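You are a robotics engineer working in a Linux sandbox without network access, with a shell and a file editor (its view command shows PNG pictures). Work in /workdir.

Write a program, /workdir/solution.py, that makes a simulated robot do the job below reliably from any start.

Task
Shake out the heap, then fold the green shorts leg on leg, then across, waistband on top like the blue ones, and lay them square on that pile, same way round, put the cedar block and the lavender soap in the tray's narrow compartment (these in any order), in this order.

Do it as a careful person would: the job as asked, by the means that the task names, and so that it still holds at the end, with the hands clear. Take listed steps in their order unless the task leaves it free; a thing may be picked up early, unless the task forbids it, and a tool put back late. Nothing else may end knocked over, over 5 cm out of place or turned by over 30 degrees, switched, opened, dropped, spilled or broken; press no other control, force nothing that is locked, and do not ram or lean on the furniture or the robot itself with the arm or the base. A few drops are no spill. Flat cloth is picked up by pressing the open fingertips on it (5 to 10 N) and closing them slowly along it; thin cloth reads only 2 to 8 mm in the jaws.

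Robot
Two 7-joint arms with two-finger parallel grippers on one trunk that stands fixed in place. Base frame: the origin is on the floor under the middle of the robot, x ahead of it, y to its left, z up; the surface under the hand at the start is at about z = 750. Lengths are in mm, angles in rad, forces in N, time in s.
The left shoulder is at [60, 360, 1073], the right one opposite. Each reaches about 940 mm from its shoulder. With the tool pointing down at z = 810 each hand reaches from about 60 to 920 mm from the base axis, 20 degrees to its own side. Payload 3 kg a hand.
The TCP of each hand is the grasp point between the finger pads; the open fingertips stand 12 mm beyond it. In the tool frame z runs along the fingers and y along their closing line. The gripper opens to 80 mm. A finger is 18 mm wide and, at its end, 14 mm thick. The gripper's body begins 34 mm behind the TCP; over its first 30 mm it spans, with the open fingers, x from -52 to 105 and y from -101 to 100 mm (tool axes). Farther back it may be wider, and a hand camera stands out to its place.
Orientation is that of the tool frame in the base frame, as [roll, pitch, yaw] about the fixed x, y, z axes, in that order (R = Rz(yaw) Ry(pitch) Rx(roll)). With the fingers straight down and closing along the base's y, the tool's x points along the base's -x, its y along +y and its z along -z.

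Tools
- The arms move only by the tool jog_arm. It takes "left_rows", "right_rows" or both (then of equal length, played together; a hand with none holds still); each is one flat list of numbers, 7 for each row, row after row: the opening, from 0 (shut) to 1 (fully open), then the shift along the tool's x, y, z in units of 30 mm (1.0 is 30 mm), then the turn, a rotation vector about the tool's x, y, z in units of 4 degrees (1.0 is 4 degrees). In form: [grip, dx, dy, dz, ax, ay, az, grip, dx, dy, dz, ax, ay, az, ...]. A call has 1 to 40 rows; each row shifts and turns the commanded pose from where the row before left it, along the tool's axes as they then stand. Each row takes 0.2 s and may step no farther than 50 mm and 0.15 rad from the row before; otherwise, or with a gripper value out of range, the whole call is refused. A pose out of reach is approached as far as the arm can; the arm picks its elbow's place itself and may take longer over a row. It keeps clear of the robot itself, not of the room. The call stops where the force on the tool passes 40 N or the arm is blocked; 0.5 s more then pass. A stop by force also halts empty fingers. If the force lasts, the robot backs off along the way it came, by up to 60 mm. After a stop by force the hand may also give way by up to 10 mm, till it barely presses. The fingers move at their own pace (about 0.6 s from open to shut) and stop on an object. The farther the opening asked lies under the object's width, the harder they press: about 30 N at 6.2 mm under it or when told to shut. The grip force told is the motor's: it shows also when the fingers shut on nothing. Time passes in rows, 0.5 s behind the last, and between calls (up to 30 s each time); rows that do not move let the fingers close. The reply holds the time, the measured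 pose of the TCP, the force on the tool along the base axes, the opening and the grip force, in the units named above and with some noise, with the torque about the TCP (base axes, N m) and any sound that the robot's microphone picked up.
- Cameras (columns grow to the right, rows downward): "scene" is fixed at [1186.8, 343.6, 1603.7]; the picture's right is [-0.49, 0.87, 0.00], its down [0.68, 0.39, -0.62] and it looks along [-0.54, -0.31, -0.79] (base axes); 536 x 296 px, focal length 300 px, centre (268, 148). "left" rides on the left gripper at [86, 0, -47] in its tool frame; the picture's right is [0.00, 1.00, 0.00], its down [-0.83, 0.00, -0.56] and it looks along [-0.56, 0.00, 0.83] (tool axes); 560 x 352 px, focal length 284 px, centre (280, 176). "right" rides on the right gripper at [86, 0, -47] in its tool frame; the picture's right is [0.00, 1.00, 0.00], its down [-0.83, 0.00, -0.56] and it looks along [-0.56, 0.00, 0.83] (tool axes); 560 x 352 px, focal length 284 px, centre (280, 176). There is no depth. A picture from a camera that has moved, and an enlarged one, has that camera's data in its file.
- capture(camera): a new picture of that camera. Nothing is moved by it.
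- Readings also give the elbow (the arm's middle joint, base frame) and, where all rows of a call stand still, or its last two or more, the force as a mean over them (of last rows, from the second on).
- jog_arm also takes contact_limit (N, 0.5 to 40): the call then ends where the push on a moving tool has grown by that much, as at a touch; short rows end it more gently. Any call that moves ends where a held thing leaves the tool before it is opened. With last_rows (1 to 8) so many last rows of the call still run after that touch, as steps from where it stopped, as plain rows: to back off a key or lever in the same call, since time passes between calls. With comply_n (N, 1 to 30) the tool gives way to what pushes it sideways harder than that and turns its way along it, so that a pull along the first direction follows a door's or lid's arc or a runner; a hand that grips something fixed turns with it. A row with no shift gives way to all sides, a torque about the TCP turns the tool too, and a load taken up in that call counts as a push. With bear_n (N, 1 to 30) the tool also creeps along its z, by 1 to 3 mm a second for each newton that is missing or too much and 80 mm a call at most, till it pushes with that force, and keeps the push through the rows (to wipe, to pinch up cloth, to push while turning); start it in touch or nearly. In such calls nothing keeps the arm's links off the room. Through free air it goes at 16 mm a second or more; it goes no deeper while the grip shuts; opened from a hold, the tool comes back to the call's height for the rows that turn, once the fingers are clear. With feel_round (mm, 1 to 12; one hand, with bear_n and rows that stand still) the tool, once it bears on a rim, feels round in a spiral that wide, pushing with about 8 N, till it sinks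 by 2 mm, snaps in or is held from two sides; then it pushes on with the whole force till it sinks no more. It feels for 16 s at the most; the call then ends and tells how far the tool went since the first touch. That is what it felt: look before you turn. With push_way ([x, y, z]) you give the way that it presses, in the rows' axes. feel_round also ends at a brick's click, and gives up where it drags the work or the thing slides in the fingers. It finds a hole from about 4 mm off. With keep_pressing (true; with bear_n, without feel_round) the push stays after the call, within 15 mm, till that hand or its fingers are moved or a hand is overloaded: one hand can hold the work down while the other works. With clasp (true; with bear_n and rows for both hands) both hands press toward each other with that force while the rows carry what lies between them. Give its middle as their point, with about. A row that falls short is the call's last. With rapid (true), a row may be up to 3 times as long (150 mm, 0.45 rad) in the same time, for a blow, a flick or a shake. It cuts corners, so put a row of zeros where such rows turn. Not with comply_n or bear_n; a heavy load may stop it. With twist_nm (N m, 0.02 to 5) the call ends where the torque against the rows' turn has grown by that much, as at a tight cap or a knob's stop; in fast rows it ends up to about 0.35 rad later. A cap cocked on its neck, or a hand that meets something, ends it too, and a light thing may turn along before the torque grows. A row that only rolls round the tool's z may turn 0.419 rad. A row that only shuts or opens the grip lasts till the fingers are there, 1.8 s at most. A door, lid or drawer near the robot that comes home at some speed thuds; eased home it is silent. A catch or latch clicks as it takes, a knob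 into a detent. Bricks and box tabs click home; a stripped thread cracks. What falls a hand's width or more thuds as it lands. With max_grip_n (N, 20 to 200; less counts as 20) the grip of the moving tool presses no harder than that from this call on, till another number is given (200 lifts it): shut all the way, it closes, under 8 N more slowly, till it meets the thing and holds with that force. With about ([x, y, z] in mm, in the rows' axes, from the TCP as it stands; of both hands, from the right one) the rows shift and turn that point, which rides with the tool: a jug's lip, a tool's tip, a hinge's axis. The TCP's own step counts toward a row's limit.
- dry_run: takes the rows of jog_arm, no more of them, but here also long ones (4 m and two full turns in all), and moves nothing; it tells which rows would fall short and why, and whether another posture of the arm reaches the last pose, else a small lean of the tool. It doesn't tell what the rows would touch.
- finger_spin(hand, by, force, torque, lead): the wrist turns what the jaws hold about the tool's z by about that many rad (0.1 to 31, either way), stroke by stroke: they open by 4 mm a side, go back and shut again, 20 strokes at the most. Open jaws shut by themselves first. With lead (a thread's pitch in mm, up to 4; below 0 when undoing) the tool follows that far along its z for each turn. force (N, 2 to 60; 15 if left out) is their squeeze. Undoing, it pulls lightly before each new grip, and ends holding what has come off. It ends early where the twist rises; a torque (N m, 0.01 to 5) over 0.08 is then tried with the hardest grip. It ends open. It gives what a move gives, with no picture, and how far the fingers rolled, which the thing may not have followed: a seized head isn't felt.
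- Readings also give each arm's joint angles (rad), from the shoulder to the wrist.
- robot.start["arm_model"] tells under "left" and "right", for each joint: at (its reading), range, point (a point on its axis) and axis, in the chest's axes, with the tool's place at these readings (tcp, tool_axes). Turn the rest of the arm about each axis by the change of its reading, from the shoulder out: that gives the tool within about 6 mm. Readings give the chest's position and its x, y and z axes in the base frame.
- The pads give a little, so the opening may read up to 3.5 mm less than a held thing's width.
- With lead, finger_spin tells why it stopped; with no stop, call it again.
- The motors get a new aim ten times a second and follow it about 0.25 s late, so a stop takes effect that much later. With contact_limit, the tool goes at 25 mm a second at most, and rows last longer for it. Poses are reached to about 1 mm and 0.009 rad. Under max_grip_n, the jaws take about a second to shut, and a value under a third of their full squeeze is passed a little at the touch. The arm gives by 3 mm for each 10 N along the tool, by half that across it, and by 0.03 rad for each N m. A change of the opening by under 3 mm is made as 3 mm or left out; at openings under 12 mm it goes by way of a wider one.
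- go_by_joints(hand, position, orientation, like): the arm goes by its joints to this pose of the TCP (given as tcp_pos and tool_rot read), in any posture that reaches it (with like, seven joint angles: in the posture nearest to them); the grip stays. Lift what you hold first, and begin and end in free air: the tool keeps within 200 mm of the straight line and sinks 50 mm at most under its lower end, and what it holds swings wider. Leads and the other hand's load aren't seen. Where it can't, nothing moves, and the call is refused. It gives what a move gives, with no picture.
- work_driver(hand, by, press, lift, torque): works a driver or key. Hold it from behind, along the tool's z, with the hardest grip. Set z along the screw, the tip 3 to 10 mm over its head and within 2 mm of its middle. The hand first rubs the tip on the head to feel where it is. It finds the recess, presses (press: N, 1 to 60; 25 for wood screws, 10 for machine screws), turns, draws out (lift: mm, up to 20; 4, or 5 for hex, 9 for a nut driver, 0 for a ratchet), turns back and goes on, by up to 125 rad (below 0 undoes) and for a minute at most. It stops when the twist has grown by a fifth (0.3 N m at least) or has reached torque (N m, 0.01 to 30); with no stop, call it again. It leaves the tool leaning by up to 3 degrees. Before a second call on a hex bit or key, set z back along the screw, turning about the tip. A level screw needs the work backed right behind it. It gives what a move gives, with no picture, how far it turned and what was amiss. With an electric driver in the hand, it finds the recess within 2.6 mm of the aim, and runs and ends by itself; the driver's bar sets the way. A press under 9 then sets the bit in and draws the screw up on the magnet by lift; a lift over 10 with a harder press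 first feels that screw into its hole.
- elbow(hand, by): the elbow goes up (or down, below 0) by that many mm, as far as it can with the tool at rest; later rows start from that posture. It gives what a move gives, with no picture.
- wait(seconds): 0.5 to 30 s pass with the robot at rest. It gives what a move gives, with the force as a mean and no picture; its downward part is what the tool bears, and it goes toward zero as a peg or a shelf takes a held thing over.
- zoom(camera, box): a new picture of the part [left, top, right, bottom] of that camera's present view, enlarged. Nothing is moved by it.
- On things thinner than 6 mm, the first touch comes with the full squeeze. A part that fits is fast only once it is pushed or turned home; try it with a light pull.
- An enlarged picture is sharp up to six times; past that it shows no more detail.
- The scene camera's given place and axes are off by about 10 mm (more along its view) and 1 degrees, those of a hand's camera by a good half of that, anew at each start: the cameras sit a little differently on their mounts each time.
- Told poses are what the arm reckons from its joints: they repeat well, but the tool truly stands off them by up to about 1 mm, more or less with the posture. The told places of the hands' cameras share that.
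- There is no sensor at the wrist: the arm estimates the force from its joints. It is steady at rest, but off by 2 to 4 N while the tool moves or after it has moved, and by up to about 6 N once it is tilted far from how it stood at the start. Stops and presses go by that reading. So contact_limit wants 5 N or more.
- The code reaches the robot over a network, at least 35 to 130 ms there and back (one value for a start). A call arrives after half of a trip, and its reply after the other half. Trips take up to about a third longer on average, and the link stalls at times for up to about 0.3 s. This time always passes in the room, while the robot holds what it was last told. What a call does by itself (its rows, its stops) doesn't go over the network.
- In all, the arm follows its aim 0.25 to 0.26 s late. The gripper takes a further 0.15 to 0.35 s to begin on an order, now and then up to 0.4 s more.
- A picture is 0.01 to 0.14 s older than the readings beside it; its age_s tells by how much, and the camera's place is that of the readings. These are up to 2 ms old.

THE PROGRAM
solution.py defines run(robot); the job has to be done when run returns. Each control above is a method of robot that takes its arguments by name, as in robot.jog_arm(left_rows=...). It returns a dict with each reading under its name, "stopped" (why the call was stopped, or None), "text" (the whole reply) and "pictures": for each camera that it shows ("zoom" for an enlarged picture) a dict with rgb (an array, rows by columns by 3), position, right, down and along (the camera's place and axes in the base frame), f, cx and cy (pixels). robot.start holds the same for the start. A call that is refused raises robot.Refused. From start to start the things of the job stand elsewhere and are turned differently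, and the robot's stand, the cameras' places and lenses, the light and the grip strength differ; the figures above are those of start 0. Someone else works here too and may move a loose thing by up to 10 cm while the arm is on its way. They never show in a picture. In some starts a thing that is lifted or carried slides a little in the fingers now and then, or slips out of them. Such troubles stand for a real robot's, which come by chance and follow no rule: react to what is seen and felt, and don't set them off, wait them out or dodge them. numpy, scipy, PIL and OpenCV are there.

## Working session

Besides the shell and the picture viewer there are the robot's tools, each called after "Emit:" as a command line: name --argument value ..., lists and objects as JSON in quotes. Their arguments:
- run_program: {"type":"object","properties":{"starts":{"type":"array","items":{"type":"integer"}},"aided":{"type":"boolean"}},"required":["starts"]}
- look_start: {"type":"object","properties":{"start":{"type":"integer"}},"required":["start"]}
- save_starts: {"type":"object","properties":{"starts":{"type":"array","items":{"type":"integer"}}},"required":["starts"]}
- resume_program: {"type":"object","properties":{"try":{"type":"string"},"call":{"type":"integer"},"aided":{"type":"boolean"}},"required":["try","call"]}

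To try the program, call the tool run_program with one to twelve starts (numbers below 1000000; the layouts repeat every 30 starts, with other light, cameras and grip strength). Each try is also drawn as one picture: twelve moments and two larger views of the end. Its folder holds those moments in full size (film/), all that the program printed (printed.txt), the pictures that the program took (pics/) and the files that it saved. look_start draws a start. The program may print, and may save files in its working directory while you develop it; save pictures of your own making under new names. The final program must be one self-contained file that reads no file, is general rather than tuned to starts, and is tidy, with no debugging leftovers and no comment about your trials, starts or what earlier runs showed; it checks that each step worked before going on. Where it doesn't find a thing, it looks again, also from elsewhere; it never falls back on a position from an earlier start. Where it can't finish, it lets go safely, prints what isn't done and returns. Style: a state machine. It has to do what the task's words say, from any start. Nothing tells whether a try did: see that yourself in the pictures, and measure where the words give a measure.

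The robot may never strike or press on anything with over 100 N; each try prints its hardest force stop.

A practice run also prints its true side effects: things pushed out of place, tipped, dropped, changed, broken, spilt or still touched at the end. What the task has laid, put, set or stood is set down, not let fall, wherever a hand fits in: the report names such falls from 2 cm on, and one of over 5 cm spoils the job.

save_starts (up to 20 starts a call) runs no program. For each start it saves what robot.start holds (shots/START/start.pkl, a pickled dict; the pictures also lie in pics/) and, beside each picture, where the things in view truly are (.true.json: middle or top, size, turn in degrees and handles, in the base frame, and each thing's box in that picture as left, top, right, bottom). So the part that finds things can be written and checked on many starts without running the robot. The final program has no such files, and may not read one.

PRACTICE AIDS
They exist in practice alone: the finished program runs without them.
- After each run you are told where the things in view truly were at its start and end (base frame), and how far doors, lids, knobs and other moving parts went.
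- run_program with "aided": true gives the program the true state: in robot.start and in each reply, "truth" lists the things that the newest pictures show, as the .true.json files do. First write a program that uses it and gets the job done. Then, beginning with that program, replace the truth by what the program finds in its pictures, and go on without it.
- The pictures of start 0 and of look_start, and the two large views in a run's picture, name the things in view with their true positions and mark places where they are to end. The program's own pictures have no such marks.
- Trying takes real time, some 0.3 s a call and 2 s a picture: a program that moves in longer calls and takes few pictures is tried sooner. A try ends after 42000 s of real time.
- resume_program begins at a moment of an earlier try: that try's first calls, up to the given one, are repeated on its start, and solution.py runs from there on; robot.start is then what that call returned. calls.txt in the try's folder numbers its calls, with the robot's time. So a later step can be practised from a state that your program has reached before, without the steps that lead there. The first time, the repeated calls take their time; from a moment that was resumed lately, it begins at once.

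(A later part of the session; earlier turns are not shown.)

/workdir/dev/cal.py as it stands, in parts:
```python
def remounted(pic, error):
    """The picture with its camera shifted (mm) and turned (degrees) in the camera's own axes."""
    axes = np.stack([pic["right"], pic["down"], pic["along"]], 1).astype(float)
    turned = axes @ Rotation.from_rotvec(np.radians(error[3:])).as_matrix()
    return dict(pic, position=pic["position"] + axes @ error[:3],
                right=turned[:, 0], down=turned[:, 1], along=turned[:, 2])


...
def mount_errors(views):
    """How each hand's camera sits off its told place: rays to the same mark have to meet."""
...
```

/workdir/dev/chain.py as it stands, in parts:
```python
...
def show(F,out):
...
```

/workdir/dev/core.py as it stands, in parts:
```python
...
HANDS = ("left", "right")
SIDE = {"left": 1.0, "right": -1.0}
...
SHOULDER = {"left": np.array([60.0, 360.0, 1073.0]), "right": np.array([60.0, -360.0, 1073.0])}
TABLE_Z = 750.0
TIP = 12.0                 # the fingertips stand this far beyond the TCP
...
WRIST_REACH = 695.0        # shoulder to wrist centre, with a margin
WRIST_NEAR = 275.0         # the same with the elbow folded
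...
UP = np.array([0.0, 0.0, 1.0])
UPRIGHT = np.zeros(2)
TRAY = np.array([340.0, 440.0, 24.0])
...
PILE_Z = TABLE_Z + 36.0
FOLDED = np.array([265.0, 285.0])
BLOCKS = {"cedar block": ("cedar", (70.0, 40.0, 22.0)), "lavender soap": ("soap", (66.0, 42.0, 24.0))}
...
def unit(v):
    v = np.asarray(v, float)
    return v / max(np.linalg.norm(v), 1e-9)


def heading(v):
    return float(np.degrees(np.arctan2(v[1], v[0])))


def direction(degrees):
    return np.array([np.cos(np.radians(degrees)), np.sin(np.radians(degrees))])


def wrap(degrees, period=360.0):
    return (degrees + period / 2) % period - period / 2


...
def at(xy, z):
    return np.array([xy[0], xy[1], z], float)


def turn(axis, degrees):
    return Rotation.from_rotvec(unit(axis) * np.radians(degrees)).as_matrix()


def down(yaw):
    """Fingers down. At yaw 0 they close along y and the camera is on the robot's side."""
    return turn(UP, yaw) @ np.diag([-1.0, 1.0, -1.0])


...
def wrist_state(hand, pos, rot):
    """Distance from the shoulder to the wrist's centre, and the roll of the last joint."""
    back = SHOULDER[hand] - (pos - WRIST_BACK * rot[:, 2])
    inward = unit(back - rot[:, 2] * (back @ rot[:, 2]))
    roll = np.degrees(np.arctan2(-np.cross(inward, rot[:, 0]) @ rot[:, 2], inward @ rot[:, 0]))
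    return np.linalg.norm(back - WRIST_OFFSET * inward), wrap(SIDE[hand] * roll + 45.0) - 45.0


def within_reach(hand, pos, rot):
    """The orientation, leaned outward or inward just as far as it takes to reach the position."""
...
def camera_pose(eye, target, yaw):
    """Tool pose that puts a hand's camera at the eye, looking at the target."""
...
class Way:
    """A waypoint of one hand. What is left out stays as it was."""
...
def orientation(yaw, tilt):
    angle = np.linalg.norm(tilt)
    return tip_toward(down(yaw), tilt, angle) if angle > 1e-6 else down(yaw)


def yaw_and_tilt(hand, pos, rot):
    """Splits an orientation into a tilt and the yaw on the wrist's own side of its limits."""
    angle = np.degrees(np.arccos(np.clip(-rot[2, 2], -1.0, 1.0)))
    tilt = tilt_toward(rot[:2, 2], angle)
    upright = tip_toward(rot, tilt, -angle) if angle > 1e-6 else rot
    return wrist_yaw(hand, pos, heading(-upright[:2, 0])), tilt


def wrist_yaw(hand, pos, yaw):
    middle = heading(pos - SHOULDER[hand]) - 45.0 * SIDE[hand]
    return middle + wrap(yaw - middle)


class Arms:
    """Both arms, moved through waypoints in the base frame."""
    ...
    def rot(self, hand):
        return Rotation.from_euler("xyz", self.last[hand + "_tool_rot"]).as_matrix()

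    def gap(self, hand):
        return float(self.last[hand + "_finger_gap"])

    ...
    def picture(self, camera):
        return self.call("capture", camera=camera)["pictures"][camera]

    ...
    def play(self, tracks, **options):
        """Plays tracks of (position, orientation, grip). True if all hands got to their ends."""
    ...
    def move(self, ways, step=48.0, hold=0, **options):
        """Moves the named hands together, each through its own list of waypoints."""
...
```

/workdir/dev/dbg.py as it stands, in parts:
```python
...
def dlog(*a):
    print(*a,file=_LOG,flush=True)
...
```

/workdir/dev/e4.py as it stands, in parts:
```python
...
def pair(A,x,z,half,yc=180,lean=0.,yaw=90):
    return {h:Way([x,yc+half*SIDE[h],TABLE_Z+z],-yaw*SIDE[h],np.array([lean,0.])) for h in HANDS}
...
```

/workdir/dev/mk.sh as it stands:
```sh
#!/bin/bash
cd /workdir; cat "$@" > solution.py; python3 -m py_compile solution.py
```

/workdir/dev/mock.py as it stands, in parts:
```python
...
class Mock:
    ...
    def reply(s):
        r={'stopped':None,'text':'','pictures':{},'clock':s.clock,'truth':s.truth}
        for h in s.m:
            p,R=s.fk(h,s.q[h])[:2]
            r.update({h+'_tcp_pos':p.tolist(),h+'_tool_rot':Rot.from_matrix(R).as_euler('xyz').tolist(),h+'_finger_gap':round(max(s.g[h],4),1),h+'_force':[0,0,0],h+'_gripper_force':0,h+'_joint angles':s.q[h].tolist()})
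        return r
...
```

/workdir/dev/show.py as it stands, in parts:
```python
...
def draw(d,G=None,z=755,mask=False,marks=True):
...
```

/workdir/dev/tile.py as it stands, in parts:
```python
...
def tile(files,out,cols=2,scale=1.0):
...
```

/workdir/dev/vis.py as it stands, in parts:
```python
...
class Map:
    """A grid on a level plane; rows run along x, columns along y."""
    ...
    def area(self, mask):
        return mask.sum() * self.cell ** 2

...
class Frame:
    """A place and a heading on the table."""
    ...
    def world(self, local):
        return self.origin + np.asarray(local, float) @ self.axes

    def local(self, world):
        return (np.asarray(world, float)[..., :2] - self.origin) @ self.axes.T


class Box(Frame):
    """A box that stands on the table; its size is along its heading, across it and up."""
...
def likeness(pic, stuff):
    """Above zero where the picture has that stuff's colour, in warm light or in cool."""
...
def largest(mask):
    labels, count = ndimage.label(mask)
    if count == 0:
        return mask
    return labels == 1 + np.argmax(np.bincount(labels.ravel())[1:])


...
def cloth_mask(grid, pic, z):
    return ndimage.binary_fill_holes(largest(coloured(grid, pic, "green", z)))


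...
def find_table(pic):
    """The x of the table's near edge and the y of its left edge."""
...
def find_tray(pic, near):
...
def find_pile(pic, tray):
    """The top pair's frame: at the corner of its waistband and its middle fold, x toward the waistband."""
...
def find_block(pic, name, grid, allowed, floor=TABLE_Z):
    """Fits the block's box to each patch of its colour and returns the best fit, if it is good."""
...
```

View /workdir/dev/v.png

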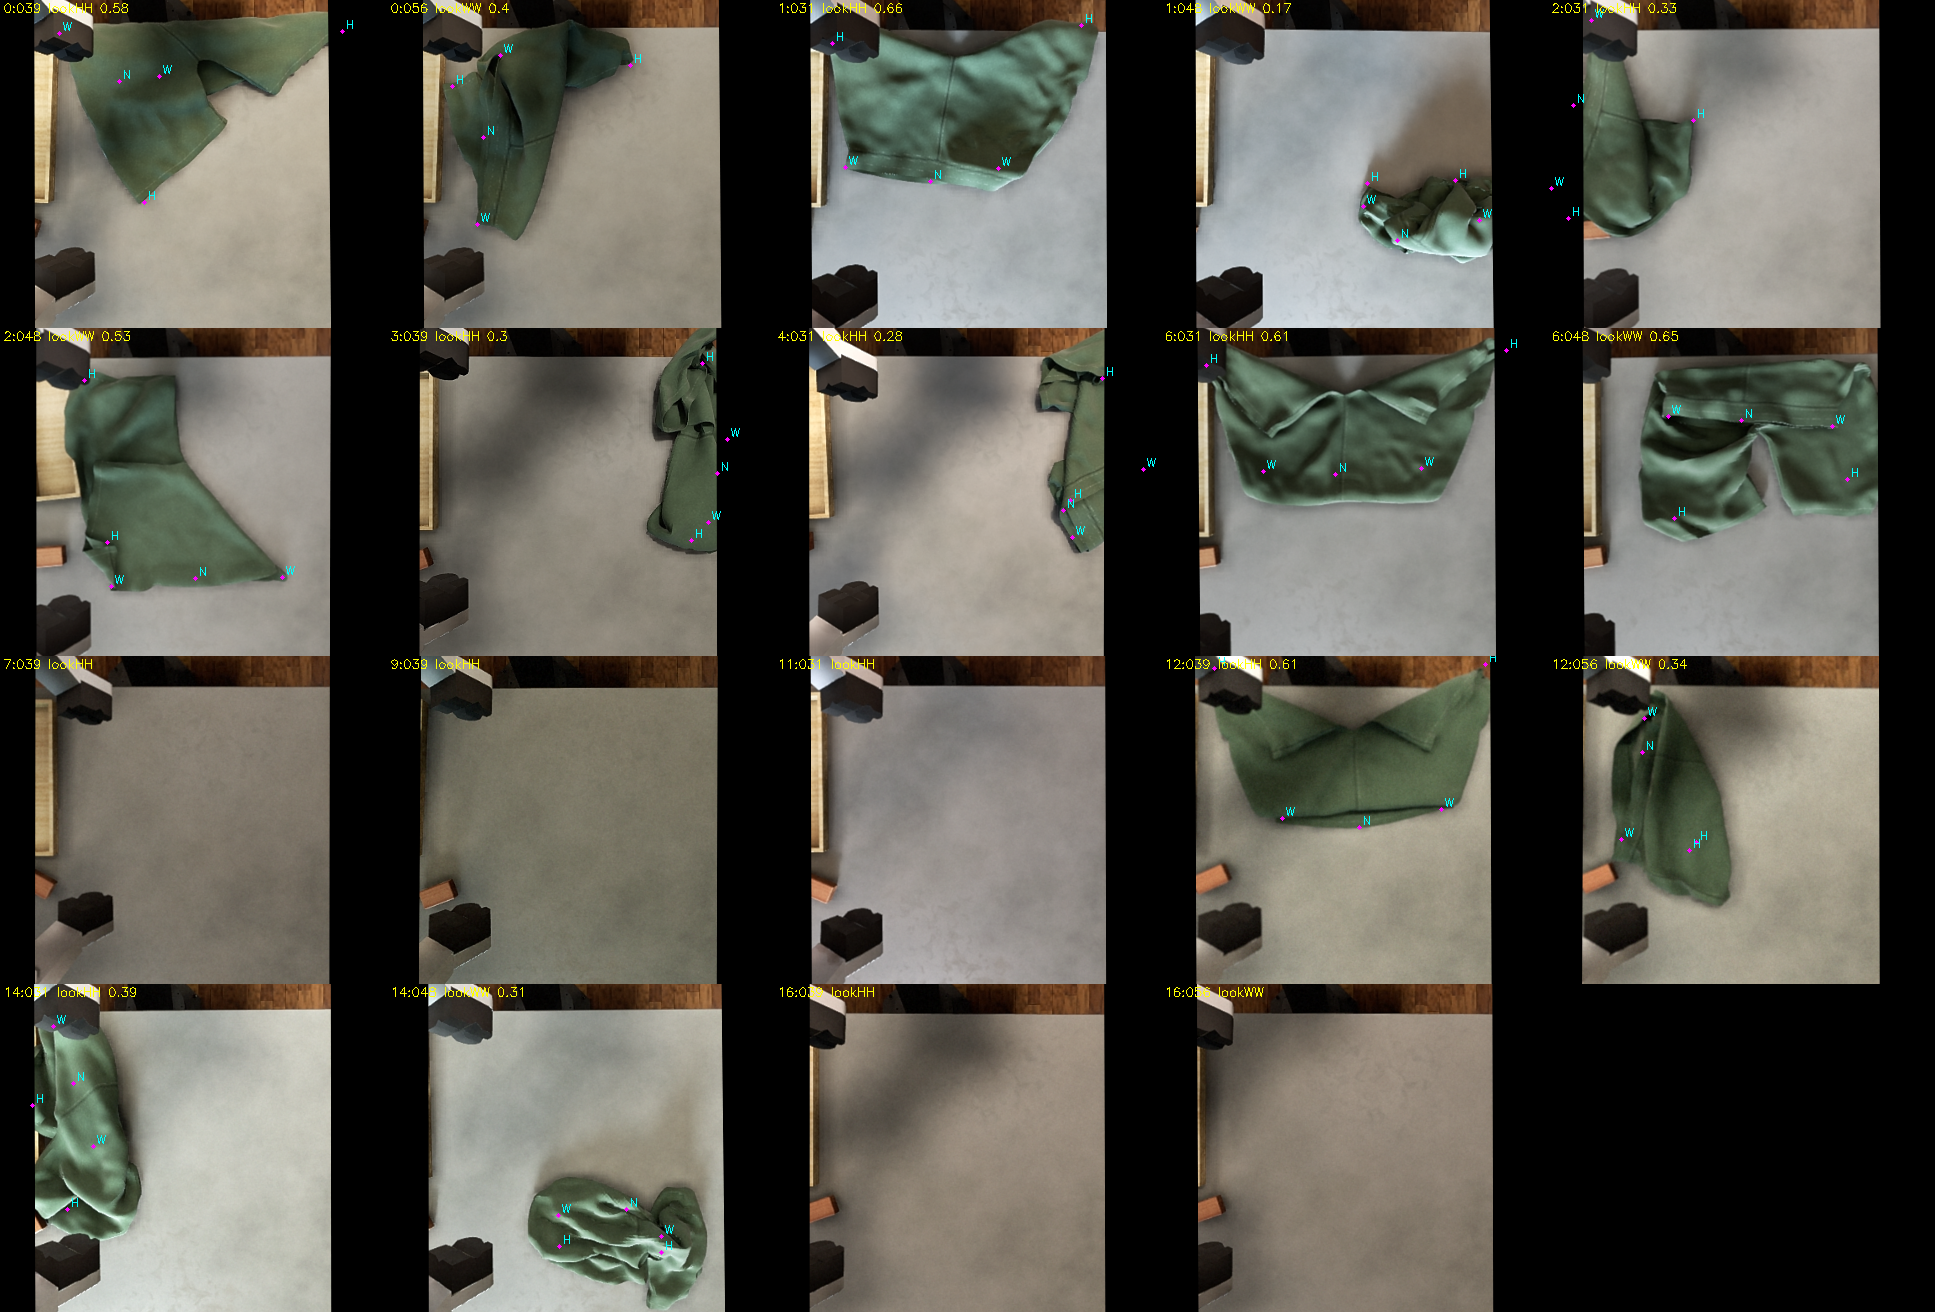

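```bash
cd /workdir; cat dev/troom.py; sed -n 1,80p dev/chain.py; cat runs/007_start1/calls.txt | sed -n 36,44p | cut -c1-200; python3 - <<'E'
import json,numpy as np
for s in range(30):
    T={t['name']:t for t in json.load(open(f'/workdir/shots/{s}/pics/000_scene.true.json'))['things']}
    tr=T['pine linen tray']; c=T['cedar block']; so=T['lavender soap']
    print(s,tr['centre'][:2],tr['yaw'],'cedar',c['centre'][:2],c['yaw'],'rel',c['centre'][1]-tr['centre'][1]-220,'soap',so['centre'][:2],so['yaw'],T['green shorts']['centre'])
E
```

```text
exec(open('/workdir/dev/show.py').read()); exec(open('/workdir/dev/cal.py').read())
np.set_printoptions(suppress=True,linewidth=200)
for r in runs(8):
    e=pickle.load(open(f'/workdir/runs/{r}/cal.pkl','rb')); ds=[d for d in pics(r) if d['pic']['f']<300]
    P=[remounted(d['pic'],e[d['cam']]) for d in ds]; T={}
    for d in ds:
        for x in d['truth']:
            if x['name'] not in T or x.get('centre',[0,0,0])[2]>T[x['name']].get('centre',[0,0,0])[2]: T[x['name']]=x
    tb=find_table(P[4]); tr=find_tray(P[5],tb[0]); out=[r[9:],tb]
    if tr:
        t=T['pine linen tray']; out+=['tray',(tr.origin-t['centre'][:2]).round(),round(tr.yaw-t['yaw']-90,1)]
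        pl=find_pile(P[5],tr); t=T['folded blue shorts']; out+=['pile',pl.local(t['centre']).round(),round(pl.yaw-t['yaw']-90,1)]
        G=Map(tb[0]+10,1000,-700,300,1.5)
        for n in BLOCKS:
            out.append(n[:3])
            for k in (1,3,4,5):
                b=find_block(P[k],n,G,tr.distance(G.xy)>3); out.append(b and '%.0f,%.0f,%.0f'%(*(b.origin-T[n]['centre'][:2]),wrap(b.yaw-T[n]['yaw'],180)))
    print(*out)
import numpy as np,cv2
def simulate(rows,L,damp=0.5,mu=0.4,lag=0.12,slow=1.0,bend=0.02,N=16,dt=0.004,frames=False,edge=345):
    """rows: (B,T,2) hand x,z per 0.2 s (z above table). returns final (B,N+1,2)"""
    B,T,_=rows.shape; L=np.broadcast_to(L,(B,)).astype(float); seg=L/N
    damp,mu,lag,slow=[np.broadcast_to(v,(B,)).astype(float) for v in (damp,mu,lag,slow)]
    P=rows[:,:1].repeat(N+1,1).astype(float); P[:,:,1]-=seg[:,None]*np.arange(N+1); V=np.zeros_like(P)
    h=rows[:,0].astype(float).copy(); h1=h.copy(); F=[]; w=np.ones(N+1); w[0]=0
    first=np.full((B,3),np.nan)
    for k in range(int((T*0.2*slow.max()+0.6)/dt)):
        u=np.clip(k*dt/slow/0.2,0,T-1-1e-6); i=u.astype(int); f=(u-i)[:,None]; a=rows[np.arange(B),i]*(1-f)+rows[np.arange(B),i+1]*f
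        h1+=(a-h1)*dt/(lag[:,None]*0.7); h+=(h1-h)*dt/(lag[:,None]*0.7)
        V[:,:,1]-=9810*dt; V*=(1-damp*dt)[:,None,None]; Q=P+V*dt; Q[:,0]=h
        lift=np.zeros((B,N+1))
        for it in range(14):
            for o in (0,1):
                d=Q[:,o+1::2]-Q[:,o:-1:2]; n=np.linalg.norm(d,axis=2,keepdims=True); c=d*(1-seg[:,None,None]/n)
                w0=w[o:-1:2][None,:,None]; w1=w[o+1::2][None,:,None]
                Q[:,o:-1:2]+=c*w0/(w0+w1); Q[:,o+1::2]-=c*w1/(w0+w1)
            pen=np.maximum(-Q[:,:,1],0)*(Q[:,:,0]>edge)*(Q[:,:,1]>-15); Q[:,:,1]+=pen; lift+=pen
        d=Q-Q[:,:1]; n=np.linalg.norm(d,axis=2,keepdims=True)+1e-9; Q-=d*np.maximum(1-(seg[:,None]*np.arange(N+1))[...,None]/n,0)
        c=(Q[:,:-2]+Q[:,2:]-2*Q[:,1:-1])*bend; Q[:,1:-1]+=c/3; Q[:,2:]-=c/6; Q[:,1:-2]-=c[:,1:]/6
        dx=Q[:,:,0]-P[:,:,0]; Q[:,:,0]-=np.clip(dx,-mu[:,None]*lift,mu[:,None]*lift)
        V=(Q-P)/dt; P=Q
        new=np.isnan(first[:,0])&(lift.sum(1)>0)
        if new.any():
            e=P[new,-1]-P[new,-3]; first[new]=np.c_[np.degrees(np.arctan2(e[:,0],-e[:,1])),P[new,-1,0],V[new,-1,0]]
        if frames and k%25==0: F.append(P.copy())
    return (P,first,np.array(F)) if frames else (P,first)
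def show(F,out):
    ims=[]
    for b in range(F.shape[1]):
        im=np.full((330,520,3),255,np.uint8); cv2.line(im,(72,310),(465,310),(0,0,0),1)
        for i,P in enumerate(F[:,b]):
            c=cv2.applyColorMap(np.uint8([[255*i/len(F)]]),cv2.COLORMAP_JET)[0,0].tolist()
            cv2.polylines(im,[np.c_[(P[:,0]-200)/2,310-P[:,1]/2].astype(np.int32)],False,c,1,cv2.LINE_AA)
        ims.append(im)
    import sys; sys.path.insert(0,'/workdir/dev'); from tile import tile; tile(ims,out,3)
if __name__=='__main__':
    def fling(x0,x1,z0,zf,nf,pause,dzp,back,step):
        r=[(x0,z0)]+[(x0+(x1-x0)*(i+1)/nf,z0+(zf-z0)*(i+1)/nf) for i in range(nf)]
        for i in range(pause): r.append((x1,r[-1][1]-dzp))
        a=np.array(r[-1]); b=np.array([back,30]); n=int(np.ceil(np.linalg.norm(b-a)/step))
        r+=[tuple(a+(b-a)*(i+1)/n) for i in range(n)]
        return r+[r[-1]]*(14-len(r))
    C=[(350,720,520,520,3,0,0,385,120),(350,720,520,520,3,1,100,385,120),(350,720,520,520,3,2,100,385,120),(350,720,500,500,3,1,130,385,80),(400,720,500,500,4,1,110,385,100),(350,750,480,500,3,1,140,385,140)]
    P,first,F=simulate(np.array([fling(*c) for c in C]),475,frames=True)
    print(first.round(),P[:,-1,0]-P[:,0,0]); show(F,'/workdir/dev/v.png')
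36 66.8 s jog_arm
37 75.2 s jog_arm
38 77.8 s jog_arm
39 81.2 s jog_arm
40 81.2 s capture
41 84.8 s jog_arm
42 84.8 s capture
43 88.0 s jog_arm
44 93.7 s jog_arm
0 [545.0, -347.0] -92.0 cedar [776.0, -199.0] -108.0 rel -72.0 soap [777.0, -335.0] -93.0 [586.0, 105.0, 781.0]
1 [555.0, -355.0] -90.0 cedar [778.0, -206.0] -113.0 rel -71.0 soap [781.0, -307.0] -97.0 [576.0, 117.0, 781.0]
2 [543.0, -395.0] -91.0 cedar [770.0, -140.0] -85.0 rel 35.0 soap [772.0, -308.0] -61.0 [574.0, 115.0, 781.0]
3 [550.0, -350.0] -90.0 cedar [792.0, -179.0] -70.0 rel -49.0 soap [797.0, -331.0] -102.0 [584.0, 103.0, 781.0]
4 [534.0, -347.0] -88.0 cedar [753.0, -202.0] -86.0 rel -75.0 soap [777.0, -324.0] -96.0 [576.0, 117.0, 781.0]
5 [547.0, -358.0] -89.0 cedar [791.0, -153.0] -86.0 rel -15.0 soap [770.0, -306.0] -72.0 [576.0, 117.0, 781.0]
6 [550.0, -350.0] -90.0 cedar [768.0, -153.0] -82.0 rel -23.0 soap [800.0, -297.0] -70.0 [586.0, 105.0, 781.0]
7 [550.0, -350.0] -90.0 cedar [783.0, -171.0] -120.0 rel -41.0 soap [773.0, -325.0] -90.0 [584.0, 103.0, 781.0]
8 [540.0, -367.0] -88.0 cedar [771.0, -129.0] -80.0 rel 18.0 soap [764.0, -270.0] -82.0 [584.0, 103.0, 781.0]
9 [536.0, -393.0] -93.0 cedar [798.0, -137.0] -70.0 rel 36.0 soap [784.0, -300.0] -84.0 [586.0, 105.0, 781.0]
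10 [534.0, -350.0] -90.0 cedar [790.0, -131.0] -54.0 rel -1.0 soap [765.0, -266.0] -127.0 [576.0, 117.0, 781.0]
11 [541.0, -362.0] -89.0 cedar [788.0, -157.0] -112.0 rel -15.0 soap [795.0, -305.0] -84.0 [574.0, 115.0, 781.0]
12 [533.0, -388.0] -91.0 cedar [765.0, -128.0] -66.0 rel 40.0 soap [777.0, -263.0] -77.0 [584.0, 103.0, 781.0]
13 [550.0, -350.0] -90.0 cedar [771.0, -184.0] -79.0 rel -54.0 soap [781.0, -331.0] -108.0 [584.0, 103.0, 781.0]
14 [543.0, -389.0] -89.0 cedar [786.0, -152.0] -102.0 rel 17.0 soap [782.0, -263.0] -94.0 [576.0, 117.0, 781.0]
15 [535.0, -353.0] -91.0 cedar [789.0, -136.0] -120.0 rel -3.0 soap [775.0, -329.0] -107.0 [584.0, 103.0, 781.0]
16 [551.0, -365.0] -90.0 cedar [772.0, -137.0] -71.0 rel 8.0 soap [788.0, -279.0] -76.0 [574.0, 115.0, 781.0]
17 [535.0, -378.0] -90.0 cedar [772.0, -178.0] -75.0 rel -20.0 soap [754.0, -272.0] -101.0 [576.0, 117.0, 781.0]
18 [538.0, -349.0] -93.0 cedar [776.0, -199.0] -95.0 rel -70.0 soap [778.0, -317.0] -93.0 [574.0, 115.0, 781.0]
19 [538.0, -345.0] -92.0 cedar [793.0, -132.0] -108.0 rel -7.0 soap [783.0, -314.0] -70.0 [576.0, 117.0, 781.0]
20 [530.0, -387.0] -91.0 cedar [768.0, -182.0] -74.0 rel -15.0 soap [796.0, -308.0] -123.0 [584.0, 103.0, 781.0]
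21 [536.0, -371.0] -89.0 cedar [784.0, -185.0] -66.0 rel -34.0 soap [778.0, -294.0] -91.0 [586.0, 105.0, 781.0]
22 [551.0, -352.0] -92.0 cedar [787.0, -214.0] -126.0 rel -82.0 soap [780.0, -330.0] -127.0 [576.0, 117.0, 781.0]
23 [585.0, -407.0] -91.0 cedar [845.0, -204.0] -75.0 rel -17.0 soap [836.0, -368.0] -101.0 [626.0, 67.0, 781.0]
24 [537.0, -354.0] -91.0 cedar [771.0, -189.0] -83.0 rel -55.0 soap [756.0, -288.0] -105.0 [576.0, 117.0, 781.0]
25 [550.0, -350.0] -90.0 cedar [770.0, -147.0] -107.0 rel -17.0 soap [766.0, -262.0] -97.0 [586.0, 105.0, 781.0]
26 [554.0, -366.0] -90.0 cedar [788.0, -191.0] -90.0 rel -45.0 soap [782.0, -293.0] -101.0 [586.0, 105.0, 781.0]
27 [534.0, -353.0] -92.0 cedar [798.0, -174.0] -105.0 rel -41.0 soap [766.0, -308.0] -92.0 [586.0, 105.0, 781.0]
28 [529.0, -345.0] -90.0 cedar [740.0, -138.0] -93.0 rel -13.0 soap [774.0, -282.0] -85.0 [586.0, 105.0, 781.0]
29 [545.0, -348.0] -91.0 cedar [781.0, -178.0] -109.0 rel -50.0 soap [775.0, -280.0] -89.0 [584.0, 103.0, 781.0]
```

```bash
cd /workdir; cat > dev/cloth.py <<'E'


# ---------------------------------------------------------------- the shorts

def mirrored(half):
    return half + [(x, -y) for x, y in half[::-1] if y]


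class Shape:
    """An outline of the shorts: the origin is the middle of the waist, the legs point to -x."""

    def __init__(self, corners):
        self.corners = np.array(corners, float)
        self.grid = Map(-620, 160, -460, 460, 4)
        drawn = np.zeros(self.grid.xy.shape[:2], np.uint8)
        cells = (self.corners - self.grid.origin)[:, ::-1] / self.grid.cell
        cv2.fillPoly(drawn, [np.round(cells * 16).astype(np.int32)], 1, shift=4)
        self.inside = cv2.GaussianBlur(drawn.astype(np.float32), (0, 0), 0.8)
        self.middle = self.grid.xy[drawn > 0].mean(0)
        self.area = self.grid.area(drawn)

    def covers(self, local):
        return ndimage.map_coordinates(self.inside, ((local - self.grid.origin) / self.grid.cell).T, order=1)


WAIST, HEM, LENGTH = 185.0, 275.0, 460.0
ONE_SIDE = [(0, 0), (0, WAIST), (-45, WAIST + 3), (-150, 235), (-265, 262), (-LENGTH, HEM), (-LENGTH, 30), (-270, 0)]
FLAT = Shape(mirrored(ONE_SIDE))
STRADDLED = Shape(mirrored([(0, 0), (0, WAIST), (-45, 200), (-190, 270), (-345, 290), (-240, 0)]))
LEG_ON_LEG = Shape([(x, -y) for x, y in ONE_SIDE])


class Corner:
    """A tip of the cloth's outline and the way into the cloth from there."""

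    def __init__(self, tip, inward):
        self.tip, self.inward = np.array(tip, float), unit(inward)


class Cloth:
    """The shorts as they lie, seen from above."""

    def __init__(self, grid, mask):
        self.points = grid.xy[mask]
        self.outline = grid.outline(mask)
        self.area = grid.area(mask)
        self.cell = grid.cell
        self.sparse = grid.xy[::3, ::3][mask[::3, ::3]]

    def around(self, point, radius):
        return self.points[np.linalg.norm(self.points - point, axis=1) < radius]

    def corner_at(self, tip):
        return Corner(tip, self.around(tip, 50.0).mean(0) - tip)

    def corner(self, outward, near=None, radius=80.0):
        """The outline's farthest tip in a direction, within the radius if a place is named."""
        outline = self.outline
        if near is not None:
            distance = np.linalg.norm(outline - near, axis=1)
            outline = outline[distance < max(radius, distance.min() + 20.0)]
        reach = outline @ unit(outward)
        best = outline[np.argmax(reach)]
        level = (reach > reach.max() - 3.0) & (np.linalg.norm(outline - best, axis=1) < 30.0)
        return self.corner_at(outline[level].mean(0))

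    def tips(self):
        """The outline's corners, the sharpest first."""
        outline = self.outline[::3]
        fullness = np.array([(np.linalg.norm(self.sparse - p, axis=1) < 45.0).sum() for p in outline])
        fullness = fullness * (3 * self.cell) ** 2 / (np.pi * 45.0 ** 2)
        tips = []
        for i in np.argsort(fullness):
            if fullness[i] < 0.45 and all(np.linalg.norm(outline[i] - t.tip) > 70.0 for t in tips):
                tips.append(self.corner_at(outline[i]))
        return tips

    def fit(self, shape):
        """How well a shape matches (shared area over joint area), and its frame."""
        middle = self.sparse.mean(0)

        def frame(pose):
            return Frame(middle + pose[:2] - Frame([0.0, 0.0], pose[2]).world(shape.middle), pose[2])

        def mismatch(pose):
            shared = shape.covers(frame(pose).local(self.sparse)).mean() * self.area
            return -shared / (shape.area + self.area - shared)

        pose = min((np.array([0.0, 0.0, yaw]) for yaw in range(0, 360, 10)), key=mismatch)
        simplex = pose + np.vstack([np.zeros(3), np.diag([15.0, 15.0, 5.0])])
        best = optimize.minimize(mismatch, pose, method="Nelder-Mead",
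                                 options=dict(initial_simplex=simplex, xatol=0.5, fatol=1e-3))
        return -best.fun, frame(best.x * [1.0, 1.0, 0.0] + [0.0, 0.0, wrap(best.x[2])])

    def waist_corner(self, frame, side):
        return self.corner(np.array([1.0, 0.75 * side]) @ frame.axes, frame.world([0.0, WAIST * side]))

    def hem_corner(self, frame, side):
        return self.corner(np.array([-1.0, side]) @ frame.axes, frame.world([-LENGTH, HEM * side]))


def find_cloth(pic, grid):
    mask = cloth_mask(grid, pic, TABLE_Z + 5.0)
    return Cloth(grid, mask) if grid.area(mask) > 8000.0 else None


def hanging_length(pic, hand_pos):
    """How far the cloth reaches down from the hand, in a picture taken from the side."""
    rows, columns = np.nonzero(largest(ndimage.binary_opening(likeness(pic, "green") > 0, iterations=2)))
    if len(rows) < 500:
        return None
    ways = ((columns[:, None] - pic["cx"]) * pic["right"] + (rows[:, None] - pic["cy"]) * pic["down"]
            + pic["f"] * pic["along"])
    toward = unit((hand_pos - pic["position"])[:2])
    depth = (hand_pos - pic["position"])[:2] @ toward / np.maximum(ways[:, :2] @ toward, 1.0)
    return hand_pos[2] - np.percentile(pic["position"][2] + depth * ways[:, 2], 0.1)


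# ---------------------------------------------------------------- grasps

BODY = np.array([[x, y, -34.0] for x in (-52, 0, 45) for y in (-100, -50, 0, 50, 100)]
                + [[105.0, y, -34.0] for y in (-25, 25)])


def clearance(pos, rot, opening, obstacles):
    """The least gap from the gripper's body to the table and from body or fingers to an obstacle."""
    fingers = [[x, s * (opening / 2 + y), TIP] for x in (-9, 9) for s in (-1, 1) for y in (0, 16)]
    points = pos + np.vstack([BODY, fingers]) @ rot.T
    heights = points[:, 2] - TABLE_Z
    return min([heights[:len(BODY)].min()]
               + [np.hypot(box.distance(points), np.maximum(heights - box.size[2], 0.0)).min()
                  for box in obstacles])


def attainable(hand, pos, rot):
    stretch, roll = wrist_state(hand, pos, rot)
    return WRIST_NEAR < stretch < WRIST_REACH and -198.0 < roll < 108.0


class Pinch:
    """Where and how a hand stands to pinch up cloth."""

    def __init__(self, xy, yaw, lean, opening, floor):
        self.xy, self.yaw, self.opening = np.array(xy, float), yaw, opening
        self.tilt = direction(yaw) * lean
        self.rot = orientation(yaw, self.tilt)
        self.pos = at(xy, floor + 9.0 * abs(np.sin(np.radians(lean)))) - self.rot[:, 2] * TIP


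def plan_pinch(hand, xy, closing, obstacles, later=0.0, leeway=90.0, opening=64.0, floor=TABLE_Z):
    """The most upright pinch that closes near the given heading and leaves room for a later turn."""
    azimuth = heading(at(xy, 0.0) - SHOULDER[hand])
    options = []
    for off in np.arange(-leeway, leeway + 1.0, 10.0):
        for flip in (90.0, -90.0):
            yaw = wrist_yaw(hand, at(xy, 0.0), closing + off + flip)
            strain = max(abs(yaw + t - azimuth + 45.0 * SIDE[hand]) for t in (0.0, later))
            for lean in (0, 5, -5, 10, -10, 14, -15, -20, -25, -30, -35, -40):
                cost = 0.6 * abs(off) + abs(lean) + 0.04 * strain + max(strain - 135.0, 0.0)
                options.append((cost, yaw, lean))
    for _, yaw, lean in sorted(options):
        pinch = Pinch(xy, yaw, lean, opening, floor)
        if attainable(hand, pinch.pos, pinch.rot) and clearance(pinch.pos, pinch.rot, opening, obstacles) > 6.0:
            return pinch
    return None
E
python3 - <<'E'
import numpy as np
for lean in (10,14,15,20,-20,-30,-35,-40):
    a=np.radians(lean); x=105 if lean>0 else 52
    print(lean, 9*abs(np.sin(a))+46*np.cos(a)-x*abs(np.sin(a)))
E
```

```text
10 28.630931582536263
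14 21.409101431127738
15 19.58595967945515
20 10.391926796887589
-20 28.51899439314803
-30 18.337168574084185
-35 13.017207274198643
-40 7.5981771669518
```

```bash
cd /workdir; cat > dev/job.py <<'E'


# ---------------------------------------------------------------- the job

SURVEY = [{"left": ([600, 300, 1200], [600, 0, 750], -90), "right": ([600, -520, 1150], [600, -280, 750], 90)},
          {"left": ([720, 130, 1180], [560, 20, 750], -180), "right": ([740, -330, 1150], [580, -330, 750], 180)},
          {"left": ([380, 190, 1330], [600, 190, 750], 0), "right": ([470, -340, 1200], [580, -340, 750], 0)}]
OVERVIEW = SURVEY[-1]
SIDE_VIEW = ([480, -400, 950], [480, 0, 950], 90)
TAIL_VIEW = ([520, -230, 1130], [520, 60, 750], 90)
BITE = 26.0                # how far inside a corner the fingers pinch
PRESS = 7.0


class Mishap(Exception):
    """A step did not work out; the hands let go and the job looks afresh."""


def view(hand, eye, target, yaw):
    pos, rot = camera_pose(np.array(eye, float), target, yaw)
    own, tilt = yaw_and_tilt(hand, pos, rot)
    return Way(pos, yaw + wrap(own - yaw), tilt)


class Job:
    """A state machine: each state is a method that returns the next one."""

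    def __init__(self, robot):
        self.arms = Arms(robot)
        self.mount = {hand: np.zeros(6) for hand in HANDS}
        self.near = self.left = self.tray = self.pile = None
        self.blocks = {}
        self.cloth = self.frame = self.pair = self.held = None
        self.span = self.length = 0.0
        self.shakes = 0
        self.tried = []

    def run(self, state):
        while state:
            try:
                state = state()
            except Mishap as mishap:
                note("mishap", mishap)
                state = self.let_go

    # ------------------------------------------------------------ means

    def see(self, hand):
        return remounted(self.arms.picture(hand), self.mount[hand])

    def go(self, ways, **options):
        if not self.arms.move(ways, **options):
            raise Mishap("a move was stopped")

    def travel(self, ways):
        """Takes empty hands up from the work and then to their places."""
        routes = {}
        for hand, way in ways.items():
            pos = self.arms.aim[hand][0]
            routes[hand] = [Way(at(pos, max(pos[2], TABLE_Z + 150.0))), way]
        if all(np.allclose(route[0].pos, self.arms.aim[h][0]) for h, route in routes.items()):
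            routes = {h: route[1:] for h, route in routes.items()}
        return self.arms.move(routes, step=100.0)

    def overview(self):
        ways = {hand: view(hand, *OVERVIEW[hand]) for hand in HANDS}
        self.travel(ways)

    def obstacles(self):
        heap = Box(self.pile.world(-FOLDED / 2), self.pile.yaw, [*FOLDED, PILE_Z + 4.0 - TABLE_Z])
        return [self.tray, heap, *self.blocks.values()]

    def lane(self):
        """The right and left bounds of the free part of the table."""
        return max(box.corners()[:, 1].max() for box in self.obstacles()), self.left

    def table_map(self):
        return Map(self.near - 60.0, self.near + 720.0, self.tray.origin[1] - 150.0, self.left + 80.0, 2.0)

    def holds(self, hand):
        return self.arms.grip[hand] == 0.0 and self.arms.gap(hand) > 0.8

    def check_hold(self, *hands):
        if not all(self.holds(hand) for hand in hands):
            raise Mishap("the cloth is not in the fingers")

    def pinch_corner(self, hand, corner, later=0.0):
        xy = corner.tip + BITE * corner.inward
        if xy[0] < self.near + 22.0 or xy[1] > self.left - 22.0:
            return None
        return plan_pinch(hand, xy, heading(corner.inward) + 90.0, self.obstacles(), later)

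    def pinch(self, pinches):
        """Presses the open fingertips on the cloth and closes them slowly along it."""
        arms = self.arms
        if not self.travel({h: Way(p.pos + 110.0 * UP, p.yaw, p.tilt, p.opening / 80.0) for h, p in pinches.items()}):
            raise Mishap("a hand did not get over the cloth")
        self.go({h: [Way(p.pos + 50.0 * UP), Way(p.pos - 14.0 * p.rot[:, 2])] for h, p in pinches.items()}, step=30.0)
        arms.play({h: [(*arms.aim[h], g) for g in p.opening / 80.0 * np.array([1, 1, 1, 0.75, 0.5, 0.25, 0])]
                   for h, p in pinches.items()}, bear_n=PRESS)
        if arms.last["stopped"]:
            arms.play({h: [(*arms.aim[h], 0.0)] * 2 for h in pinches})
        self.check_hold(*pinches)

    def release(self, hands, opening=36.0):
        self.arms.move({hand: Way(grip=opening / 80.0) for hand in hands})

    def shake(self, hands, stroke, times):
        arms = self.arms
        arms.play({h: [(arms.aim[h][0] + stroke * k, arms.aim[h][1], 0.0) for k in (1, 1, 0, 0) * times]
                   for h in hands}, rapid=True)
        self.check_hold(*hands)

    # ------------------------------------------------------------ states

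    def survey(self):
        """Trues up the hand cameras and finds the table, the tray, the pile and the blocks."""
        views = [(h, self.arms.robot.start["pictures"][h]) for h in HANDS if h in self.arms.robot.start["pictures"]]
        for poses in SURVEY:
            ways = {hand: view(hand, *poses[hand]) for hand in HANDS}
            for way in ways.values():
                way.grip = 1.0
            self.travel(ways)
            views += [(hand, self.arms.picture(hand)) for hand in HANDS]
        self.mount = mount_errors(views)
        pics = [remounted(pic, self.mount[hand]) for hand, pic in views]
        self.near, self.left = find_table(pics[-2])
        self.tray = find_tray(pics[-1], self.near)
        self.pile = find_pile(pics[-1], self.tray)
        for pic in pics:
            self.note_blocks(pic)
        return self.look

    def note_blocks(self, pic):
        grid = Map(self.near + 10.0, self.near + 640.0, -700.0, 300.0, 1.5)
        allowed = self.tray.distance(grid.xy) > 3.0
        for name in BLOCKS:
            block = find_block(pic, name, grid, allowed)
            if block:
                self.blocks[name] = block

    def look(self):
        """Sees how the shorts lie and picks the step that takes them furthest."""
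        self.overview()
        held, self.held = self.held, None
        cloth = self.cloth = find_cloth(self.see("left"), self.table_map())
        if cloth is None:
            return None
        if cloth.area < 0.4 * FLAT.area:
            return self.lift_heap
        match, frame = cloth.fit(FLAT)
        note("flat", match, frame.origin, frame.yaw, cloth.area)
        if match > 0.9 and abs(frame.yaw) < 12.0 and held == "waist":
            self.frame = frame
            return self.fold_legs
        other, straddled = cloth.fit(STRADDLED)
        note("straddled", other, straddled.origin, straddled.yaw)
        if max(match, other) > 0.78:
            frame = frame if match > other else straddled
            corners = [cloth.waist_corner(frame, side) for side in (1, -1)]
            if self.choose_pair(corners, 2 * WAIST - 2.0 * BITE, "waist"):
                return self.take_pair
        if isinstance(held, list):
            tips = cloth.tips()
            pairs = [(a, b) for i, a in enumerate(tips) for b in tips[:i]
                     if max(min(np.linalg.norm(c.tip - xy) for xy in held) for c in (a, b)) > 150.0]
            for a, b in sorted(pairs, key=lambda pair: -np.linalg.norm(pair[0].tip - pair[1].tip))[:3]:
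                distance = np.linalg.norm(a.tip - b.tip)
                if distance > 400.0 and self.choose_pair([a, b], distance - 2.0 * BITE, "tips"):
                    return self.take_pair
        return self.lift_heap

    def choose_pair(self, corners, span, kind):
        """Shares two corners out to the hands, if both can be pinched."""
        corners = sorted(corners, key=lambda c: -c.tip[1] - 0.2 * c.tip[0])
        for order in (corners, corners[::-1]):
            across = heading(order[1].tip - order[0].tip)
            if abs(wrap(across + 90.0)) > 115.0:
                continue
            pinches, turns = {}, {}
            for hand, corner, toward in zip(HANDS, order, (across, across + 180.0)):
                turns[hand] = wrap(-90.0 - across) - 45.0 * SIDE[hand] - wrap(heading(corner.inward) - toward)
                pinches[hand] = self.pinch_corner(hand, corner, turns[hand])
            if all(pinches.values()):
                self.pair, self.span, self.kind = pinches, span, kind
                self.yaws = {hand: pinches[hand].yaw + turns[hand] for hand in HANDS}
                return True
        return False

    def lift_heap(self):
        """Takes the heap by one of its tips."""
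        tips = self.cloth.tips() + [self.cloth.corner(direction(a)) for a in (90, 45, 0, 135, -45, 180, -90)]
        tips.sort(key=lambda c: sum(np.linalg.norm(c.tip - old) < 30.0 for old in self.tried))
        for corner in tips:
            pinch = self.pinch_corner("left", corner)
            if pinch:
                self.tried.append(corner.tip)
                self.pinch({"left": pinch})
                self.shakes = 0
                return self.shake_out
        return None

    def shake_out(self):
        """Shakes the shorts from the left hand and trails them out, their lowest tip last."""
        arms = self.arms
        right, left = self.lane()
        top = np.array([self.near + 150.0, right + 110.0, 1460.0])
        self.go({"left": [Way(arms.aim["left"][0] + 120.0 * UP), Way(top, -90.0, UPRIGHT)],
                 "right": [Way(), view("right", *SIDE_VIEW)]}, step=75.0)
        self.shake(["left"], -90.0 * UP, 2)
        self.shakes += 1
        self.length = hanging_length(self.see("right"), arms.pos("left")) or 600.0
        note("length", self.length)
        low = at(top, min(TABLE_Z + self.length + 25.0, top[2]))
        end = np.array([top[0] + 70.0, left - 140.0, low[2] - 190.0])
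        self.go({"left": [Way(low), Way(end)], "right": [Way(), view("right", *TAIL_VIEW)]})
        self.check_hold("left")
        if self.length > 600.0 or self.shakes > 2 or self.shakes > 1 and self.length > 530.0:
            return self.take_tail
        return self.change_hold

    def tail(self):
        cloth = find_cloth(self.see("right"), self.table_map())
        if cloth is None:
            raise Mishap("the shorts are not in view")
        return cloth.corner([-0.15, -1.0])

    def change_hold(self):
        """Lays the shorts down and takes them by the tip that hung lowest."""
        self.go({"left": Way([self.near + 420.0, self.left - 170.0, TABLE_Z + 70.0])}, step=70.0)
        self.release(["left"], 60.0)
        pinch = self.pinch_corner("left", self.tail())
        if pinch is None:
            return self.look
        self.travel({"left": Way(at(self.arms.aim["left"][0], TABLE_Z + 220.0)), "right": view("right", *SIDE_VIEW)})
        self.pinch({"left": pinch})
        return self.shake_out

    def take_tail(self):
        pinch = self.pinch_corner("right", self.tail(), 45.0)
        if pinch is None:
            raise Mishap("the lowest tip is out of reach")
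        self.pinch({"right": pinch})
        self.span, self.kind = 0.86 * self.length, "tips"
        self.yaws = {"left": -135.0, "right": pinch.yaw + 45.0}
        return self.spread

    def take_pair(self):
        self.pinch(self.pair)
        return self.spread

    def spread(self):
        """Shakes the shorts out between both hands and draws them onto the table over its edge."""
        arms = self.arms
        right, left = self.lane()
        half = min(self.span, 530.0, left - right - 70.0) / 2
        middle = min(max(self.tray.corners()[:, 1].max() + 320.0, right + 45.0 + half), left - 25.0 - half)

        def both(*points):
            return {h: [Way([self.near + x, middle + half * SIDE[h], TABLE_Z + z], self.yaws[h], UPRIGHT)
                        for x, z in points] for h in HANDS}

        ways = both((130.0, 630.0))
        self.go({h: [Way(arms.aim[h][0] + 90.0 * UP)] + ways[h] for h in HANDS}, step=60.0, hold=2)
        self.check_hold(*HANDS)
        self.shake(HANDS, np.array([100.0, 0.0, 0.0]), 2)
        self.go(both((-60.0, 610.0)), step=35.0, hold=3)
        self.check_hold(*HANDS)
        self.go(both((-55.0, 170.0), (80.0, 60.0), (440.0, 55.0), (468.0, 26.0)))
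        self.check_hold(*HANDS)
        self.held = "waist" if self.kind == "waist" else [arms.pos(h)[:2] for h in HANDS]
        self.release(HANDS)
        return self.look

    def let_go(self):
        """Sets down whatever cloth is still held, in the free middle of the table."""
        arms = self.arms
        holding = [hand for hand in HANDS if self.holds(hand)]
        empty = [hand for hand in HANDS if hand not in holding]
        if empty:
            self.release(empty, 60.0)
            self.travel({hand: Way([520.0, 430.0 * SIDE[hand], 1150.0], -90.0 * SIDE[hand], UPRIGHT) for hand in empty})
        if holding:
            middle = np.array([self.near + 230.0, np.mean(self.lane())])
            middle -= np.mean([arms.pos(hand)[:2] for hand in holding], 0)
            if min(arms.pos(hand)[2] for hand in holding) > TABLE_Z + 32.0:
                arms.move({h: [Way(at(arms.pos(h), 1400.0)), Way(at(arms.pos(h)[:2] + middle, 1400.0), tilt=UPRIGHT),
                               Way(at(arms.pos(h)[:2] + middle, TABLE_Z + 80.0))] for h in holding}, step=60.0)
            self.release(holding, 60.0)
        return self.look

    def fold_legs(self):
        """Lays the left leg on the right one, by its waist corner and its hem corner."""
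        cloth, frame = self.cloth, self.frame
        corners = {"left": [cloth.waist_corner(frame, side) for side in (1, -1)],
                   "right": [cloth.hem_corner(frame, side) for side in (1, -1)]}
        turns = {h: wrap(heading(to.inward) - heading(start.inward)) for h, (start, to) in corners.items()}
        pinches = {h: self.pinch_corner(h, corners[h][0], turns[h]) for h in HANDS}
        note("legs", {h: (p.xy, p.yaw, p.tilt) if p else None for h, p in pinches.items()}, turns)
        self.pinch(pinches)
        ways = {}
        for hand, pinch in pinches.items():
            goal = corners[hand][1].tip + BITE * corners[hand][1].inward
            rise = 0.3 * np.linalg.norm(goal - pinch.xy)
            ways[hand] = [Way(at(pinch.xy + (goal - pinch.xy) * (1 - np.cos(a)) / 2, TABLE_Z + 28.0 + rise * np.sin(a)),
                              pinch.yaw + turns[hand] * a / np.pi, pinch.tilt * max(1 - a, 0.0))
                          for a in np.linspace(0.0, np.pi, 15)]
        self.go(ways)
        self.check_hold(*HANDS)
        self.release(HANDS)
        return self.check_legs

    def check_legs(self):
        self.overview()
        self.cloth = find_cloth(self.see("left"), self.table_map())
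        match, self.frame = self.cloth.fit(LEG_ON_LEG)
        note("leg on leg", match, self.frame.origin, self.frame.yaw, self.cloth.area)
        return None
E
cat > dev/dbg2.py <<'E'

def note(*a):
    with np.printoptions(precision=1,suppress=True):
        dlog('  #',*[round(x,3) if isinstance(x,float) else x for x in a])
def _run(self,state,stop=lambda job,name:False):
    self.count={}
    while state:
        name=state.__name__; self.arms.tag=name; self.count[name]=self.count.get(name,0)+1
        if stop(self,name): return
        if self.arms.last.get('clock',0)>LIMIT and name=='look': dlog('TIME'); return
        try: state=state()
        except Mishap as m:
            note('MISHAP',m); state=self.let_go
LIMIT=1e9
Job.run=_run
_survey=Job.survey
def survey(self):
    r=_survey(self)
    room=dict(mount={h:self.mount[h].round(3).tolist() for h in HANDS},near=float(self.near),left=float(self.left),tray=[*self.tray.origin.round(1).tolist(),round(self.tray.yaw,2)],pile=[*self.pile.origin.round(1).tolist(),round(self.pile.yaw,2)],blocks={n:[*b.origin.round(1).tolist(),round(b.yaw,1)] for n,b in self.blocks.items()})
    dlog('ROOM',room); _pickle.dump(room,open('room.pkl','wb'))
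    return r
Job.survey=survey
def furnish(job,room):
    job.mount={h:np.array(v) for h,v in room['mount'].items()}; job.near=room['near']; job.left=room['left']
    job.tray=Box(room['tray'][:2],room['tray'][2],TRAY); job.pile=Frame(room['pile'][:2],room['pile'][2])
    job.blocks={n:Box(b[:2],b[2],BLOCKS[n][1]) for n,b in room['blocks'].items()}
    _pickle.dump(room,open('room.pkl','wb'))
E
cat > dev/e6.py <<'E'

def mock_setup(r):
    for h,p in(('left',[715,344,1295]),('right',[714,18,1296])):
        p=np.array(p,float); R=within_reach(h,p,down(-90*SIDE[h])); p0,R0=r.cmd[h]
        for t in np.linspace(0,1,20): r.ik(h,p0+(p-p0)*t,within_reach(h,p0+(p-p0)*t,down(-90*SIDE[h]*t)))
        r.cmd[h]=(p,R); r.g[h]=0
    r.start.update({k:v for k,v in r.reply().items() if k!='pictures'})
def run(robot):
    job=Job(robot)
    furnish(job,dict(mount={h:[0]*6 for h in HANDS},near=340,left=502,tray=[555,-355,0],pile=[690,-240,0],blocks={}))
    job.span=312; job.kind='waist'; job.yaws={'left':-90,'right':90}; job.arms.tag='spread'
    job.spread(); job.held=None
    job.run(job.survey,lambda j,n: n in('lift_heap','let_go') or j.count.get('look',0)>4)
E
cat > dev/b.sh <<'E'
#!/bin/bash
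cd /workdir; dev/mk.sh dev/core.py dev/vis.py dev/cal.py dev/cloth.py dev/job.py dev/dbg.py dev/dbg2.py "$@"
E
chmod +x dev/b.sh; dev/b.sh dev/e6.py
cat > dev/t.py <<'E'
exec(open('/workdir/dev/show.py').read()); exec(open('/workdir/dev/cloth.py').read())
import time
G=Map(280,1060,-500,580,2)
ims=[]
for r,i in (('007_start1',14),('006_start1',31),('006_start6',31),('006_start12',39),('006_start0',39),('006_start6',48),('008_start0',8),('008_start2',8)):
    d=pickle.load(open(f'/workdir/runs/{r}/p{i:03d}.pkl','rb')); d['name']=r
    t=time.time(); c=find_cloth(d['pic'],G); fs=[c.fit(s) for s in (FLAT,STRADDLED)]; tips=c.tips(); print(r,c.area,[(round(m,2),f.origin.round(),round(f.yaw)) for m,f in fs],time.time()-t)
    im=draw(d,G); px=lambda p:((p-G.origin)/G.cell)[...,::-1].round().astype(np.int32)
    k=int(fs[1][0]>fs[0][0]); cv2.polylines(im,[px(fs[k][1].world((FLAT,STRADDLED)[k].corners))],True,(0,0,255),1)
    for t in tips: cv2.line(im,tuple(px(t.tip)),tuple(px(t.tip+26*t.inward)),(0,255,255),1)
    for s in (1,-1): cv2.circle(im,tuple(px(c.waist_corner(fs[k][1],s).tip)),5,(255,255,255),1)
    ims.append(im[:,130:])
tile(ims,'/workdir/dev/v.png',4)
print(FLAT.area)
E
python3 dev/t.py
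```

```text
007_start1 189088.0 [(np.float64(0.8), array([552., 463.]), 93), (np.float64(0.65), array([522.,  40.]), -109)] 0.12975192070007324
006_start1 152540.0 [(np.float64(0.68), array([701.,  59.]), -19), (np.float64(0.82), array([667., 159.]), 3)] 0.09396243095397949
006_start6 157028.0 [(np.float64(0.64), array([733., 100.]), -13), (np.float64(0.9), array([663., 170.]), 1)] 0.08978962898254395
006_start12 137044.0 [(np.float64(0.58), array([731., 120.]), -12), (np.float64(0.85), array([667., 189.]), 4)] 0.08333182334899902
006_start0 126600.0 [(np.float64(0.56), array([352., -53.]), -119), (np.float64(0.71), array([328.,  58.]), -139)] 0.07818984985351562
006_start6 169652.0 [(np.float64(0.74), array([262., 182.]), -173), (np.float64(0.74), array([363., 203.]), -175)] 0.10465455055236816
008_start0 49076.0 [(np.float64(0.22), array([580., 273.]), 77), (np.float64(0.34), array([689., 194.]), 46)] 0.045452117919921875
008_start2 45664.0 [(np.float64(0.21), array([586., 271.]), 73), (np.float64(0.32), array([503., -47.]), -150)] 0.05255460739135742
222272.0
```

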